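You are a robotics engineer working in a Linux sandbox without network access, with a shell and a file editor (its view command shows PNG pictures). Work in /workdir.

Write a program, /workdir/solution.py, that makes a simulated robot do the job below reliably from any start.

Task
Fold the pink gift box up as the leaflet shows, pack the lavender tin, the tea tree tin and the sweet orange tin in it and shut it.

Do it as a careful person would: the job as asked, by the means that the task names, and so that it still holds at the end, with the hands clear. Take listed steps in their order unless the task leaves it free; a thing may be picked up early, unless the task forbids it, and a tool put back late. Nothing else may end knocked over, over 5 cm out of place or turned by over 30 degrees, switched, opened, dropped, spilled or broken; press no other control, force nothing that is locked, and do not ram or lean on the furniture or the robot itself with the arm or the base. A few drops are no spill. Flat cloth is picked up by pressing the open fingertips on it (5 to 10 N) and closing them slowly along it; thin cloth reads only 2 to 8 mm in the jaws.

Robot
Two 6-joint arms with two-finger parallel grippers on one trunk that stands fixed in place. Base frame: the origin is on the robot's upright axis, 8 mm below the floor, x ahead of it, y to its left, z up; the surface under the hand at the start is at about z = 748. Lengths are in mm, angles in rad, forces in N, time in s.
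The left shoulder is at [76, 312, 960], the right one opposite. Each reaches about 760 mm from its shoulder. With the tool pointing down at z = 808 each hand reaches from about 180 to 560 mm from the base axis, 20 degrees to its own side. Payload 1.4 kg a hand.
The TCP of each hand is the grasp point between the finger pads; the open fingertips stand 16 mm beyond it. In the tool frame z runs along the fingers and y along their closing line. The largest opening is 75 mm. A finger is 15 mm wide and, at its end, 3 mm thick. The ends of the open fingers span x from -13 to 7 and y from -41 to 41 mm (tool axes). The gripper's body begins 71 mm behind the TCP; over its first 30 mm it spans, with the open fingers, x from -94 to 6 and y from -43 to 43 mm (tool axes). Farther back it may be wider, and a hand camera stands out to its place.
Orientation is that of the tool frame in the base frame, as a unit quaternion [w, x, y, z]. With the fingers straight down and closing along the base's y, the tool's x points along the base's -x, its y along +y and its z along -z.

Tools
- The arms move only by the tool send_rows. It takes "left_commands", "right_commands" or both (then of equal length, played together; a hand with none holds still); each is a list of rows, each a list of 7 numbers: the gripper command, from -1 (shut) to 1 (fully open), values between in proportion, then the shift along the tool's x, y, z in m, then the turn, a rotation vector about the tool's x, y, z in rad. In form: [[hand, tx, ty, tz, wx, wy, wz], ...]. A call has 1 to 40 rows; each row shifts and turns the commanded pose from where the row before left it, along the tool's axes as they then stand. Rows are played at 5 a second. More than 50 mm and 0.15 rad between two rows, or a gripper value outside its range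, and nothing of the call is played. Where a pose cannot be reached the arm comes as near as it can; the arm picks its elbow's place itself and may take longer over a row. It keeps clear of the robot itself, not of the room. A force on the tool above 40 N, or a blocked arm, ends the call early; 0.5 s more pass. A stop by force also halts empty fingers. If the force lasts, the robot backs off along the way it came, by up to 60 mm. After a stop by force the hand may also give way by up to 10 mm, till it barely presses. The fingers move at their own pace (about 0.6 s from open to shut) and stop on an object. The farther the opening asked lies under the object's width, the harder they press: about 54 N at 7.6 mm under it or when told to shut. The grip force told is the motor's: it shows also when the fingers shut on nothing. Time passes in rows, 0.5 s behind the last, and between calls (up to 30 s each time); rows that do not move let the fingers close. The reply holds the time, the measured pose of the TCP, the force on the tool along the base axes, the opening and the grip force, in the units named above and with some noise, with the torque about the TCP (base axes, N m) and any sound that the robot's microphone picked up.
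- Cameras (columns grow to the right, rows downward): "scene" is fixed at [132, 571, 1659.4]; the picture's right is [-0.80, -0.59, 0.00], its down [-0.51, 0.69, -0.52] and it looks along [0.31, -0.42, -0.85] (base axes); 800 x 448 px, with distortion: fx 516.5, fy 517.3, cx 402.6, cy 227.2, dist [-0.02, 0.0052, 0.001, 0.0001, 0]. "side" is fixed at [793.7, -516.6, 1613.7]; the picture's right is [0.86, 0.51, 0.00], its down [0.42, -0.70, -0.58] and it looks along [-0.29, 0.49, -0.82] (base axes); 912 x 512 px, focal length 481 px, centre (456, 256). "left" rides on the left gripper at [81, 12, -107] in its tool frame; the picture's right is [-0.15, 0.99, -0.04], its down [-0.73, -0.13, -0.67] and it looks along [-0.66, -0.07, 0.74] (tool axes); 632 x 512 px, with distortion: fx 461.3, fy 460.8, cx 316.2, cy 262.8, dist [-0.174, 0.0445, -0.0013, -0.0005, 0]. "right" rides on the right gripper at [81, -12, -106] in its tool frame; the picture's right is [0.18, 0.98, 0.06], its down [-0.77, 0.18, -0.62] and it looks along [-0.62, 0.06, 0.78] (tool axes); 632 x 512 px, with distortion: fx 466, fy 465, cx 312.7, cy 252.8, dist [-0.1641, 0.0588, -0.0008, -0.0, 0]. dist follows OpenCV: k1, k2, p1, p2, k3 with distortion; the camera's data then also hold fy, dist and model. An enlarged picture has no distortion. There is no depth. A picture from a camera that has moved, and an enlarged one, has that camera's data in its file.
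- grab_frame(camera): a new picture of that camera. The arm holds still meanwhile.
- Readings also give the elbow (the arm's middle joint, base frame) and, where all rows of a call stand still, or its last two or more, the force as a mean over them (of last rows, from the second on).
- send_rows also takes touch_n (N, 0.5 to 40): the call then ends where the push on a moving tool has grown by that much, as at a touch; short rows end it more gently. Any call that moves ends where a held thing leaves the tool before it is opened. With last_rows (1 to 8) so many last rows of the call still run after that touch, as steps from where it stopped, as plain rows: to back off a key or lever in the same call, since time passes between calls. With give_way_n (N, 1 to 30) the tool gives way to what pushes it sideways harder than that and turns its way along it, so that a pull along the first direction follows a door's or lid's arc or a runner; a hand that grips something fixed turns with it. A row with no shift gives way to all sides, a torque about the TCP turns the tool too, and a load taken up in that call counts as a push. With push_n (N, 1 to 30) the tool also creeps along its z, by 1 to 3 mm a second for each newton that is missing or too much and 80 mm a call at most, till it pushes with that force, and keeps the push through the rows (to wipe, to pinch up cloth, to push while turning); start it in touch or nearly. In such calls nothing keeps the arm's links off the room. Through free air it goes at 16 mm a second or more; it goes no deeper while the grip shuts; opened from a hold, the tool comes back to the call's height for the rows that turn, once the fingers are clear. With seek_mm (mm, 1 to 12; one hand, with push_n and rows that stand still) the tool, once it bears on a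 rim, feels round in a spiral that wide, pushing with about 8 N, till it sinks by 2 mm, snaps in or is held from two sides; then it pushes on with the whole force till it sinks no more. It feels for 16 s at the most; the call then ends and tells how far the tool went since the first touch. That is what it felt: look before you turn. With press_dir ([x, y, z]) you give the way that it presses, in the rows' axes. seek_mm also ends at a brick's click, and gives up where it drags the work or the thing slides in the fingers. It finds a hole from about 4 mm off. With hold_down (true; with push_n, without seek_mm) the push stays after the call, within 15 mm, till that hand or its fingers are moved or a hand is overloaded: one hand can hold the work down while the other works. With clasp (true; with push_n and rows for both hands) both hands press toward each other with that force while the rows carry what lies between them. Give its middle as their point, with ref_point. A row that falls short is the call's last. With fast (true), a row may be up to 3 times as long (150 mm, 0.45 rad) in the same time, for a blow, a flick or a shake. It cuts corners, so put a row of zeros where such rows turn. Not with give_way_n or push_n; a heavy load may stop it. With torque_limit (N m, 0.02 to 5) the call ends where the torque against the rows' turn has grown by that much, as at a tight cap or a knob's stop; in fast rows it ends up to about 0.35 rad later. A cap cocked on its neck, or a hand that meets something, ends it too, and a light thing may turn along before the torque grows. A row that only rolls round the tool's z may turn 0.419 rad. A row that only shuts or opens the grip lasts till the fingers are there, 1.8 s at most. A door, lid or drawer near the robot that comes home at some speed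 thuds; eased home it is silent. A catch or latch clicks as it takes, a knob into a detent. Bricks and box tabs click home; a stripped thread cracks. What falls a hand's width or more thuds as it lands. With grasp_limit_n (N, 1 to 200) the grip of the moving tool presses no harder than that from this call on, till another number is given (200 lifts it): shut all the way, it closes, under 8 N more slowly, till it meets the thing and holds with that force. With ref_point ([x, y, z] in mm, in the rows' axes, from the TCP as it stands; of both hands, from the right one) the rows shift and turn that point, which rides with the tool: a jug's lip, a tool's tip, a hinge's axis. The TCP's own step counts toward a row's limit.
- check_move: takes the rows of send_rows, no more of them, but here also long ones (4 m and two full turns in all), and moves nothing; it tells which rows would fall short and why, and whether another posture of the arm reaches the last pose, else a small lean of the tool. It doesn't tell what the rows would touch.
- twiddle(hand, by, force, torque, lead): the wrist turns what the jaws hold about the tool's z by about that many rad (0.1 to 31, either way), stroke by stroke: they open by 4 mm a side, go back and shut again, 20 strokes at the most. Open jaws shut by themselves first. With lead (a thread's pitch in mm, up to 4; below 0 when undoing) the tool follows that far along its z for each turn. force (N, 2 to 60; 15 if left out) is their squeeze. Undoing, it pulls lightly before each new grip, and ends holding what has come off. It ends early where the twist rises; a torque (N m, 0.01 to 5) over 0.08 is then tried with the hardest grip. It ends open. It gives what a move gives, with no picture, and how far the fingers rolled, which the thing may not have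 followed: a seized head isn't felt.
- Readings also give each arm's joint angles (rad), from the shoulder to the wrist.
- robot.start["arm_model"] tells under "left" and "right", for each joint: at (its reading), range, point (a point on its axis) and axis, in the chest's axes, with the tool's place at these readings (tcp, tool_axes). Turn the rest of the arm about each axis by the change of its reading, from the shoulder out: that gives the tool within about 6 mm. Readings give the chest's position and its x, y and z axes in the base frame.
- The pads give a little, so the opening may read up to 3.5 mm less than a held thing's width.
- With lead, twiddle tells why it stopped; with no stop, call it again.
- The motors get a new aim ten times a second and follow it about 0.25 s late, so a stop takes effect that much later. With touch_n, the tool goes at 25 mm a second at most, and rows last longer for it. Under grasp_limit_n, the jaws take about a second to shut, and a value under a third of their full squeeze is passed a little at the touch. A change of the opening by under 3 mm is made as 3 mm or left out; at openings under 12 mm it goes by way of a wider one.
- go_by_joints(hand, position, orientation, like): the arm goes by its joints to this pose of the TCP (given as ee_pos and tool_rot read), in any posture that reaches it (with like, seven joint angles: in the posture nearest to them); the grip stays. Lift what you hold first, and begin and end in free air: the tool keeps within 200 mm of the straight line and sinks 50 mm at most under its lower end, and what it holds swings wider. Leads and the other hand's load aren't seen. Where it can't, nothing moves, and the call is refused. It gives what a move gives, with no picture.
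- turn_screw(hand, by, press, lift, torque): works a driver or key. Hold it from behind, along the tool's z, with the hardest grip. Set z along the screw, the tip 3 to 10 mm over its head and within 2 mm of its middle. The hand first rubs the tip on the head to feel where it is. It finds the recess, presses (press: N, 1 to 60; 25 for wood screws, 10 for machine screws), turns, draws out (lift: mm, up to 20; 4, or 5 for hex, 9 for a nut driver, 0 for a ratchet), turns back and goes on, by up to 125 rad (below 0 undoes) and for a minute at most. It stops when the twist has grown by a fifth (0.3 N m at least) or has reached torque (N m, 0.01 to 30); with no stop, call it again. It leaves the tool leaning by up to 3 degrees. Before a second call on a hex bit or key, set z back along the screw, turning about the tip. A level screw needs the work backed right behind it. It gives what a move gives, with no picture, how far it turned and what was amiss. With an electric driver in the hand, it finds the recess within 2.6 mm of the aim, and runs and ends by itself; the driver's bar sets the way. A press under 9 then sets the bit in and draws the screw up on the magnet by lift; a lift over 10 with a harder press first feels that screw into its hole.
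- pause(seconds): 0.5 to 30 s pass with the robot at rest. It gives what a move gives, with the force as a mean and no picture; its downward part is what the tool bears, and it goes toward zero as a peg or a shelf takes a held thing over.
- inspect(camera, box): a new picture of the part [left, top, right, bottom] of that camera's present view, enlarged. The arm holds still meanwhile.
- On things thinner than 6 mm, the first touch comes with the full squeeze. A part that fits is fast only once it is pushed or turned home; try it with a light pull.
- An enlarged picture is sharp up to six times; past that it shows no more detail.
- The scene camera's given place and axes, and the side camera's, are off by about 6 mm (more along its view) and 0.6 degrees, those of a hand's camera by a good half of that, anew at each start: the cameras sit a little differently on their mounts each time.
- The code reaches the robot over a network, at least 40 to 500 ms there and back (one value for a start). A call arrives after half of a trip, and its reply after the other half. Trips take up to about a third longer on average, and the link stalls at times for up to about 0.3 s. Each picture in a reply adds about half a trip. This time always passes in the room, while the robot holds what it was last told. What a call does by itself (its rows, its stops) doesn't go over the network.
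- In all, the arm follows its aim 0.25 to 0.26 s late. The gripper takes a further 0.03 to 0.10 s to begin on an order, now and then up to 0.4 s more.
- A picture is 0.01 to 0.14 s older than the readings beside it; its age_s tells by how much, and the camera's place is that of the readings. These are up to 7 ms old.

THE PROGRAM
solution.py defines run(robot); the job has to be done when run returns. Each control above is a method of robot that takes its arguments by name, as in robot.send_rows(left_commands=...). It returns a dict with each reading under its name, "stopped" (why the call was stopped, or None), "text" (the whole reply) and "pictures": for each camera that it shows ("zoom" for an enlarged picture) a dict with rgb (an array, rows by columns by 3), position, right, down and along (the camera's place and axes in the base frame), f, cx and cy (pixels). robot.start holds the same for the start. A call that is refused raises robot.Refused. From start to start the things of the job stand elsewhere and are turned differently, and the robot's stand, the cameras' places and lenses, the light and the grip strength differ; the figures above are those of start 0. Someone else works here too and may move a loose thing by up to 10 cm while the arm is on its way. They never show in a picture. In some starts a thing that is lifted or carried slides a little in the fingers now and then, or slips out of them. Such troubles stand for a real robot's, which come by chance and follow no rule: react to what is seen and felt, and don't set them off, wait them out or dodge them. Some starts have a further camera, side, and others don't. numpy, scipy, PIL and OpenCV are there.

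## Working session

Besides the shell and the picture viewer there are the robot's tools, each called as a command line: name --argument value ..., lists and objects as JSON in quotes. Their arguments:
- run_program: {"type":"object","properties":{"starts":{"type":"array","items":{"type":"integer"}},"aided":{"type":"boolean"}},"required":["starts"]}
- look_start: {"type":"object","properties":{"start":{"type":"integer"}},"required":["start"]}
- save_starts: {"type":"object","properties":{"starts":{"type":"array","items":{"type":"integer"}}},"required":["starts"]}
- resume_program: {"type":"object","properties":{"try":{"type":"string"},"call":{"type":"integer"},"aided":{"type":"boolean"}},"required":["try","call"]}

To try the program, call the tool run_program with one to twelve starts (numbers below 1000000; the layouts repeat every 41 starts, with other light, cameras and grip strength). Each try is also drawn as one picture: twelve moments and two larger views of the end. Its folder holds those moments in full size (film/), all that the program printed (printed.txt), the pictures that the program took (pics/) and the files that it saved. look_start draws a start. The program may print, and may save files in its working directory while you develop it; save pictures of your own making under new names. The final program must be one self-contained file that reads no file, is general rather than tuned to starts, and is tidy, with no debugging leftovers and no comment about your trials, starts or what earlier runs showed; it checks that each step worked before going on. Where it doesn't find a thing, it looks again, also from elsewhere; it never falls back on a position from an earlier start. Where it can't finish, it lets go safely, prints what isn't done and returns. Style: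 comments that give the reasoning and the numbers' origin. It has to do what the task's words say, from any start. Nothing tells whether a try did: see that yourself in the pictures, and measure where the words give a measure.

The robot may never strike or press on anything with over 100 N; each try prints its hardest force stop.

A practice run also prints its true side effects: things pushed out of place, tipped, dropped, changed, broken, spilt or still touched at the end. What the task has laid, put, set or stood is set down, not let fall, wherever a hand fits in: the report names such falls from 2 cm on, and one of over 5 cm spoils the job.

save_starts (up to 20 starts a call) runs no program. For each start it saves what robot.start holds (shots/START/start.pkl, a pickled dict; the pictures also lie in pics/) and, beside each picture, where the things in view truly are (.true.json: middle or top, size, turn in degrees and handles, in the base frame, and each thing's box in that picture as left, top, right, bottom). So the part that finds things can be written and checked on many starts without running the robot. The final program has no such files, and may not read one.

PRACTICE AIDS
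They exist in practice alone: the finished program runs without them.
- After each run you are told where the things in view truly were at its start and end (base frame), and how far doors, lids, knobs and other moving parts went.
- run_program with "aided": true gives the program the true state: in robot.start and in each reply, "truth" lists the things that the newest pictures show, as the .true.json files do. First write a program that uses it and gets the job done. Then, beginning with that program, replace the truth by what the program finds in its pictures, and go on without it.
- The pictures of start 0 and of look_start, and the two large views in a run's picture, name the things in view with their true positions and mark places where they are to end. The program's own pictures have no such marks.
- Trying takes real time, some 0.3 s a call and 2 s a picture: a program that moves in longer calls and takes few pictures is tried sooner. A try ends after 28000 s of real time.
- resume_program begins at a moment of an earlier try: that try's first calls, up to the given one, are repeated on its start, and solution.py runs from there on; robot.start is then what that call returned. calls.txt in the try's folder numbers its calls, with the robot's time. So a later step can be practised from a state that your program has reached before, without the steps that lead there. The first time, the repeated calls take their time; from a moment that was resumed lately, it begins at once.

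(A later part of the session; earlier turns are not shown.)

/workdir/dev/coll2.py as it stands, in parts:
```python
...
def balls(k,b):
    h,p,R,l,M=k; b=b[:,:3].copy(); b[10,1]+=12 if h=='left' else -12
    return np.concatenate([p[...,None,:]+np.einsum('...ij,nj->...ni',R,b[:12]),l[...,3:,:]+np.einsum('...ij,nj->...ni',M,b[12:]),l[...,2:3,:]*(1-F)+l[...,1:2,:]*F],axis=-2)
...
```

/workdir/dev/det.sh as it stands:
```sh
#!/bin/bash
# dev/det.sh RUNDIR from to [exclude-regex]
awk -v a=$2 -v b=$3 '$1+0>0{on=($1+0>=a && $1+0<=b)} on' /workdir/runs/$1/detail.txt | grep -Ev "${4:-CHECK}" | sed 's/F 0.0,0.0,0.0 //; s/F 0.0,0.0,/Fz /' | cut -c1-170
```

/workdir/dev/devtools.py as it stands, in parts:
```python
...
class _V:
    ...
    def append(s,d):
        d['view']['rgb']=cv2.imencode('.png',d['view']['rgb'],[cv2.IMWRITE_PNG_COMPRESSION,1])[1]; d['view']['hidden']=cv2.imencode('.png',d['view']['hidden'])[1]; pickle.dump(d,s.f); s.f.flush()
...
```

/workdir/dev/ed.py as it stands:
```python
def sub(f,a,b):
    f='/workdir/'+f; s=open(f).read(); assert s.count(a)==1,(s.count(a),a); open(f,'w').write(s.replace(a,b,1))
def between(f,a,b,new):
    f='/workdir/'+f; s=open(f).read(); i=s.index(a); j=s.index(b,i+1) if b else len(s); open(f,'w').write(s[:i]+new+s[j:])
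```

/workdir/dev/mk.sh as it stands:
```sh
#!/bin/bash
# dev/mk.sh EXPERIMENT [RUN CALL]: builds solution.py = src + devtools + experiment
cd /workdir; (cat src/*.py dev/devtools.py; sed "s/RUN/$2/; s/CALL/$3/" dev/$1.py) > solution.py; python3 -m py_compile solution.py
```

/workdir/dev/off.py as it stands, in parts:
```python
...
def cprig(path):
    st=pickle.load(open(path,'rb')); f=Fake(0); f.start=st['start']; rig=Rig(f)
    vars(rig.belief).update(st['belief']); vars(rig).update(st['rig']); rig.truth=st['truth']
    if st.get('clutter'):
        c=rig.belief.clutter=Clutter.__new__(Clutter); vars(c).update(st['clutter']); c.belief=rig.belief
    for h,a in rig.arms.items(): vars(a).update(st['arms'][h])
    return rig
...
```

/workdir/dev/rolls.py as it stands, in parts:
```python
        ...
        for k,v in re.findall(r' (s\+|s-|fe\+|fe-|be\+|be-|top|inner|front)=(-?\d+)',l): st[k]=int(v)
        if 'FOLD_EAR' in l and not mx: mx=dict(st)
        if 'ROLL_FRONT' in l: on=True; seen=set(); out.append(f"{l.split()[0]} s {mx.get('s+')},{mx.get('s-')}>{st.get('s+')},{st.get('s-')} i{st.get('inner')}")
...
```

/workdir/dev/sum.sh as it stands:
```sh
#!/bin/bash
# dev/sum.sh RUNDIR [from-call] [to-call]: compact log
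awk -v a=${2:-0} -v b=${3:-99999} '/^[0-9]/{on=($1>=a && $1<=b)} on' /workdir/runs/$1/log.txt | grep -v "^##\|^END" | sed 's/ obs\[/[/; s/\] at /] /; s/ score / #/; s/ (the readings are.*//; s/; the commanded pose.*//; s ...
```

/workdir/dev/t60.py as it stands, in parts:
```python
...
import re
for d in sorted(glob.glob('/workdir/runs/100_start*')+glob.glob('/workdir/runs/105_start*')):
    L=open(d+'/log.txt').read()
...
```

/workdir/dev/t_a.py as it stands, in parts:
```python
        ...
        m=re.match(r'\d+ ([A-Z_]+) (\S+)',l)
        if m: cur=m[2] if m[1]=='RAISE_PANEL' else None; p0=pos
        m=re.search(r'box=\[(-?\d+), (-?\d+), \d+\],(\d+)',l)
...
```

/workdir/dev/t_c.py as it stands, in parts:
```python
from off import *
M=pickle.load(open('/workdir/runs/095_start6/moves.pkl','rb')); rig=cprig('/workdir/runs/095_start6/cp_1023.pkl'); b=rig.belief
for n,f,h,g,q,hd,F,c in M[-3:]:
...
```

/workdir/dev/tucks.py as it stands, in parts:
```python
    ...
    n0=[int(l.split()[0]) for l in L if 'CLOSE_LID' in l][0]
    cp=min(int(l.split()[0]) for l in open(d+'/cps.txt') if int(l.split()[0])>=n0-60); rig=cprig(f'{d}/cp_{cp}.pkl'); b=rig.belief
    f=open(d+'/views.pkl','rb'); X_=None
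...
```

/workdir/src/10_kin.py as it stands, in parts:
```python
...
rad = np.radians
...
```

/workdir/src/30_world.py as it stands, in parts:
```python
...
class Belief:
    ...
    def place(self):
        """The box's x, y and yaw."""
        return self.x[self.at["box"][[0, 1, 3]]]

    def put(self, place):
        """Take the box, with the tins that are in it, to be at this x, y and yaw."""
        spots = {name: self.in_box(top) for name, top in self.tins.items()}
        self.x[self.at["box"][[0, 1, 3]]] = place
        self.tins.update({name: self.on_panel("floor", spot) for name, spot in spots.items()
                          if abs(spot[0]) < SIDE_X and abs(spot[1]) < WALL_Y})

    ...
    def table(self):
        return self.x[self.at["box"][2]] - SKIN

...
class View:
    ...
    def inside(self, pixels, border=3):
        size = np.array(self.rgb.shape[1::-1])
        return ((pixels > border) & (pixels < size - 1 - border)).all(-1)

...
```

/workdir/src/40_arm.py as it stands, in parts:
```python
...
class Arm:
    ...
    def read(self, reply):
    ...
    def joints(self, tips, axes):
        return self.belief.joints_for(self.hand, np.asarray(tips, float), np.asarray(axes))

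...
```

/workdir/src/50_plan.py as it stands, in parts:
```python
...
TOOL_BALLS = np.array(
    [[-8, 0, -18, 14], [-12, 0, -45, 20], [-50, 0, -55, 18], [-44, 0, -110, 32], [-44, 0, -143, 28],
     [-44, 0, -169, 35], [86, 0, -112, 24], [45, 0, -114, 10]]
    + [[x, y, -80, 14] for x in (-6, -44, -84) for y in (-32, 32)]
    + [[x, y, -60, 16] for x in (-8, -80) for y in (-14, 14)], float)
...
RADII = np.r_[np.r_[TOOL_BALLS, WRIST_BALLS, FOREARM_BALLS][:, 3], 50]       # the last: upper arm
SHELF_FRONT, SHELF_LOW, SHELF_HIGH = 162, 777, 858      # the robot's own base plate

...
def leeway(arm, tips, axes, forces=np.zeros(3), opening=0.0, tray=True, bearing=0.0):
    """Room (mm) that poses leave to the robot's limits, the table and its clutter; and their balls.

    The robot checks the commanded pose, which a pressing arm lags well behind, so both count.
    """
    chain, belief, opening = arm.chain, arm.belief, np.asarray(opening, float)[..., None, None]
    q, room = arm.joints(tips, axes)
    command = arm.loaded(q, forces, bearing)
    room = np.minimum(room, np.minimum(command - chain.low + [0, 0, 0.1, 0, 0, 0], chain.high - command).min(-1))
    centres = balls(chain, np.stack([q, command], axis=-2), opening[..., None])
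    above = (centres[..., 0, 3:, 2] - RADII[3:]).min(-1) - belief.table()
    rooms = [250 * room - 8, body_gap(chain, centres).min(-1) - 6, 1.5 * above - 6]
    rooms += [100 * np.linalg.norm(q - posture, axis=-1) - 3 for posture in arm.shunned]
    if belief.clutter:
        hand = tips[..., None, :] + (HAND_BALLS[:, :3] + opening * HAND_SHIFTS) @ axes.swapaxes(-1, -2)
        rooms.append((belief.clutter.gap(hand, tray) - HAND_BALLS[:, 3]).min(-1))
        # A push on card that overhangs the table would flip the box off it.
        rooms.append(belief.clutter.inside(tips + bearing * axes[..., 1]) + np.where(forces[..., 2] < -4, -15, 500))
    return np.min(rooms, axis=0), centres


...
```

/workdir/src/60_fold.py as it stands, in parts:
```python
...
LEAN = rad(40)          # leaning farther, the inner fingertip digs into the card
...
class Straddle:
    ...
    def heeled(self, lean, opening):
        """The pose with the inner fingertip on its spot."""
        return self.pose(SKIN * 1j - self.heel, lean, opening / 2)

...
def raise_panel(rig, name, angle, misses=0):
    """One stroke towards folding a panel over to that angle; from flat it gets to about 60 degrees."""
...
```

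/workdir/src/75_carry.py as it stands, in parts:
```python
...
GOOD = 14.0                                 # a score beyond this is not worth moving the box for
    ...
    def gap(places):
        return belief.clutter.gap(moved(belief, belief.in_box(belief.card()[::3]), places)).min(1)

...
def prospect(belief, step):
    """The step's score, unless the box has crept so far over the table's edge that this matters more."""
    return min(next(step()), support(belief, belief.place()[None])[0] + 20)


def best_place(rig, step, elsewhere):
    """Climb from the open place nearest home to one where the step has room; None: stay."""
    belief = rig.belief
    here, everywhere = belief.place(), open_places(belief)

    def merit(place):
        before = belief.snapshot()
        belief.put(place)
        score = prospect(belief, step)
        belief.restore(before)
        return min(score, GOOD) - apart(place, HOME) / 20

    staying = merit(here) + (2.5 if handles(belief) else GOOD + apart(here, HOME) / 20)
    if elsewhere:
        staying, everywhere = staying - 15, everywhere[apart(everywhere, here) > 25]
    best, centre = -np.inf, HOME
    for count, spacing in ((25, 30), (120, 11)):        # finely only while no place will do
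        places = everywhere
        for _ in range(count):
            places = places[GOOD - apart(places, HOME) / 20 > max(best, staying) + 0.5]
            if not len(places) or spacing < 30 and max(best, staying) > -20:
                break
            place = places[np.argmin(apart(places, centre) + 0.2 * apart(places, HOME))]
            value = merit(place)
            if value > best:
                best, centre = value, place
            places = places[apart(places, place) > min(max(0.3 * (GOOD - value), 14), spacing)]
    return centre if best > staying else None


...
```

View /workdir/pics/w.png

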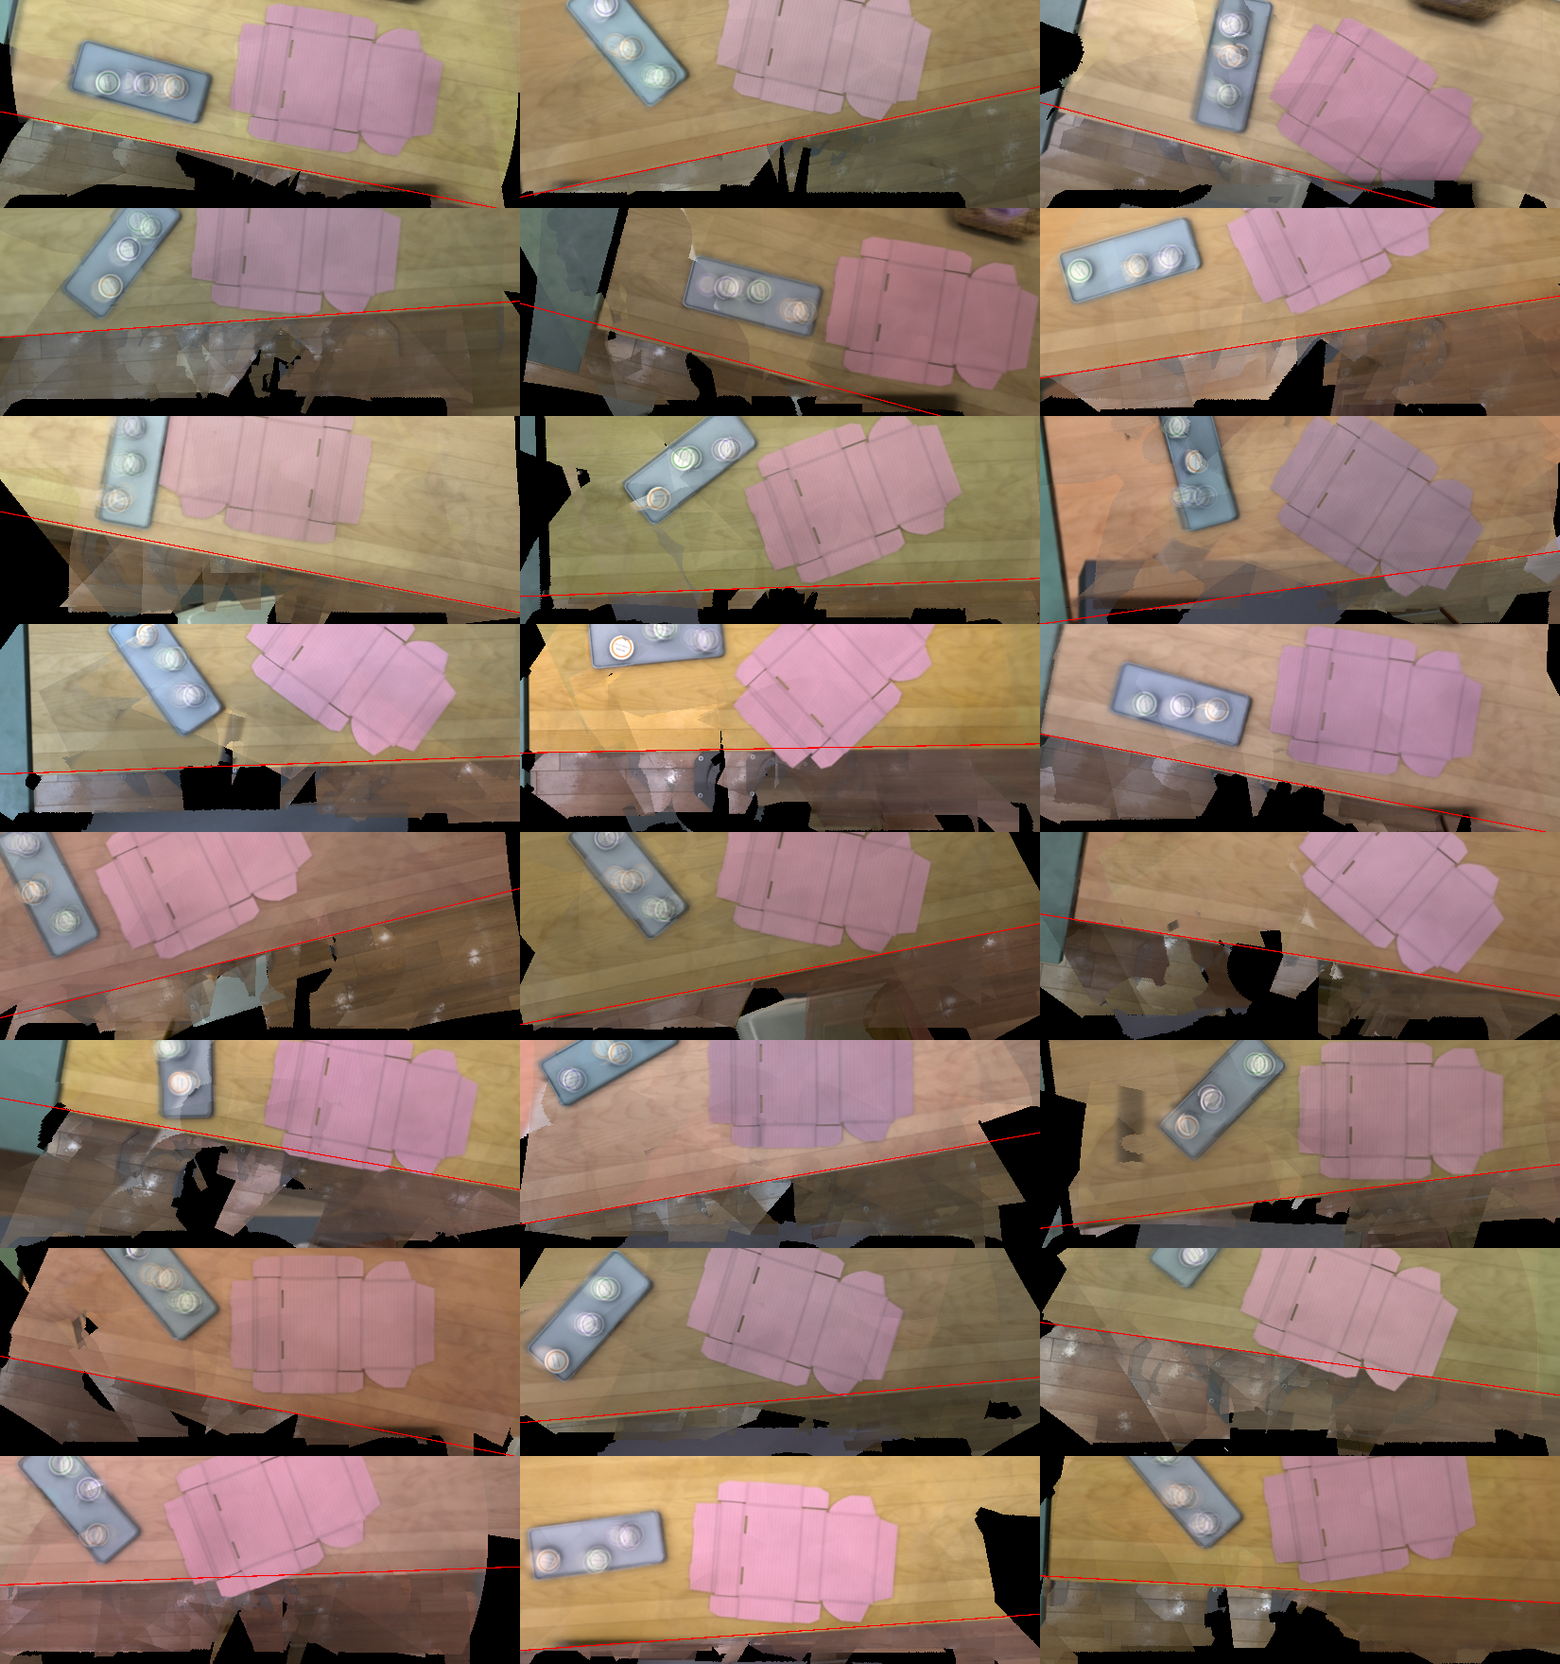

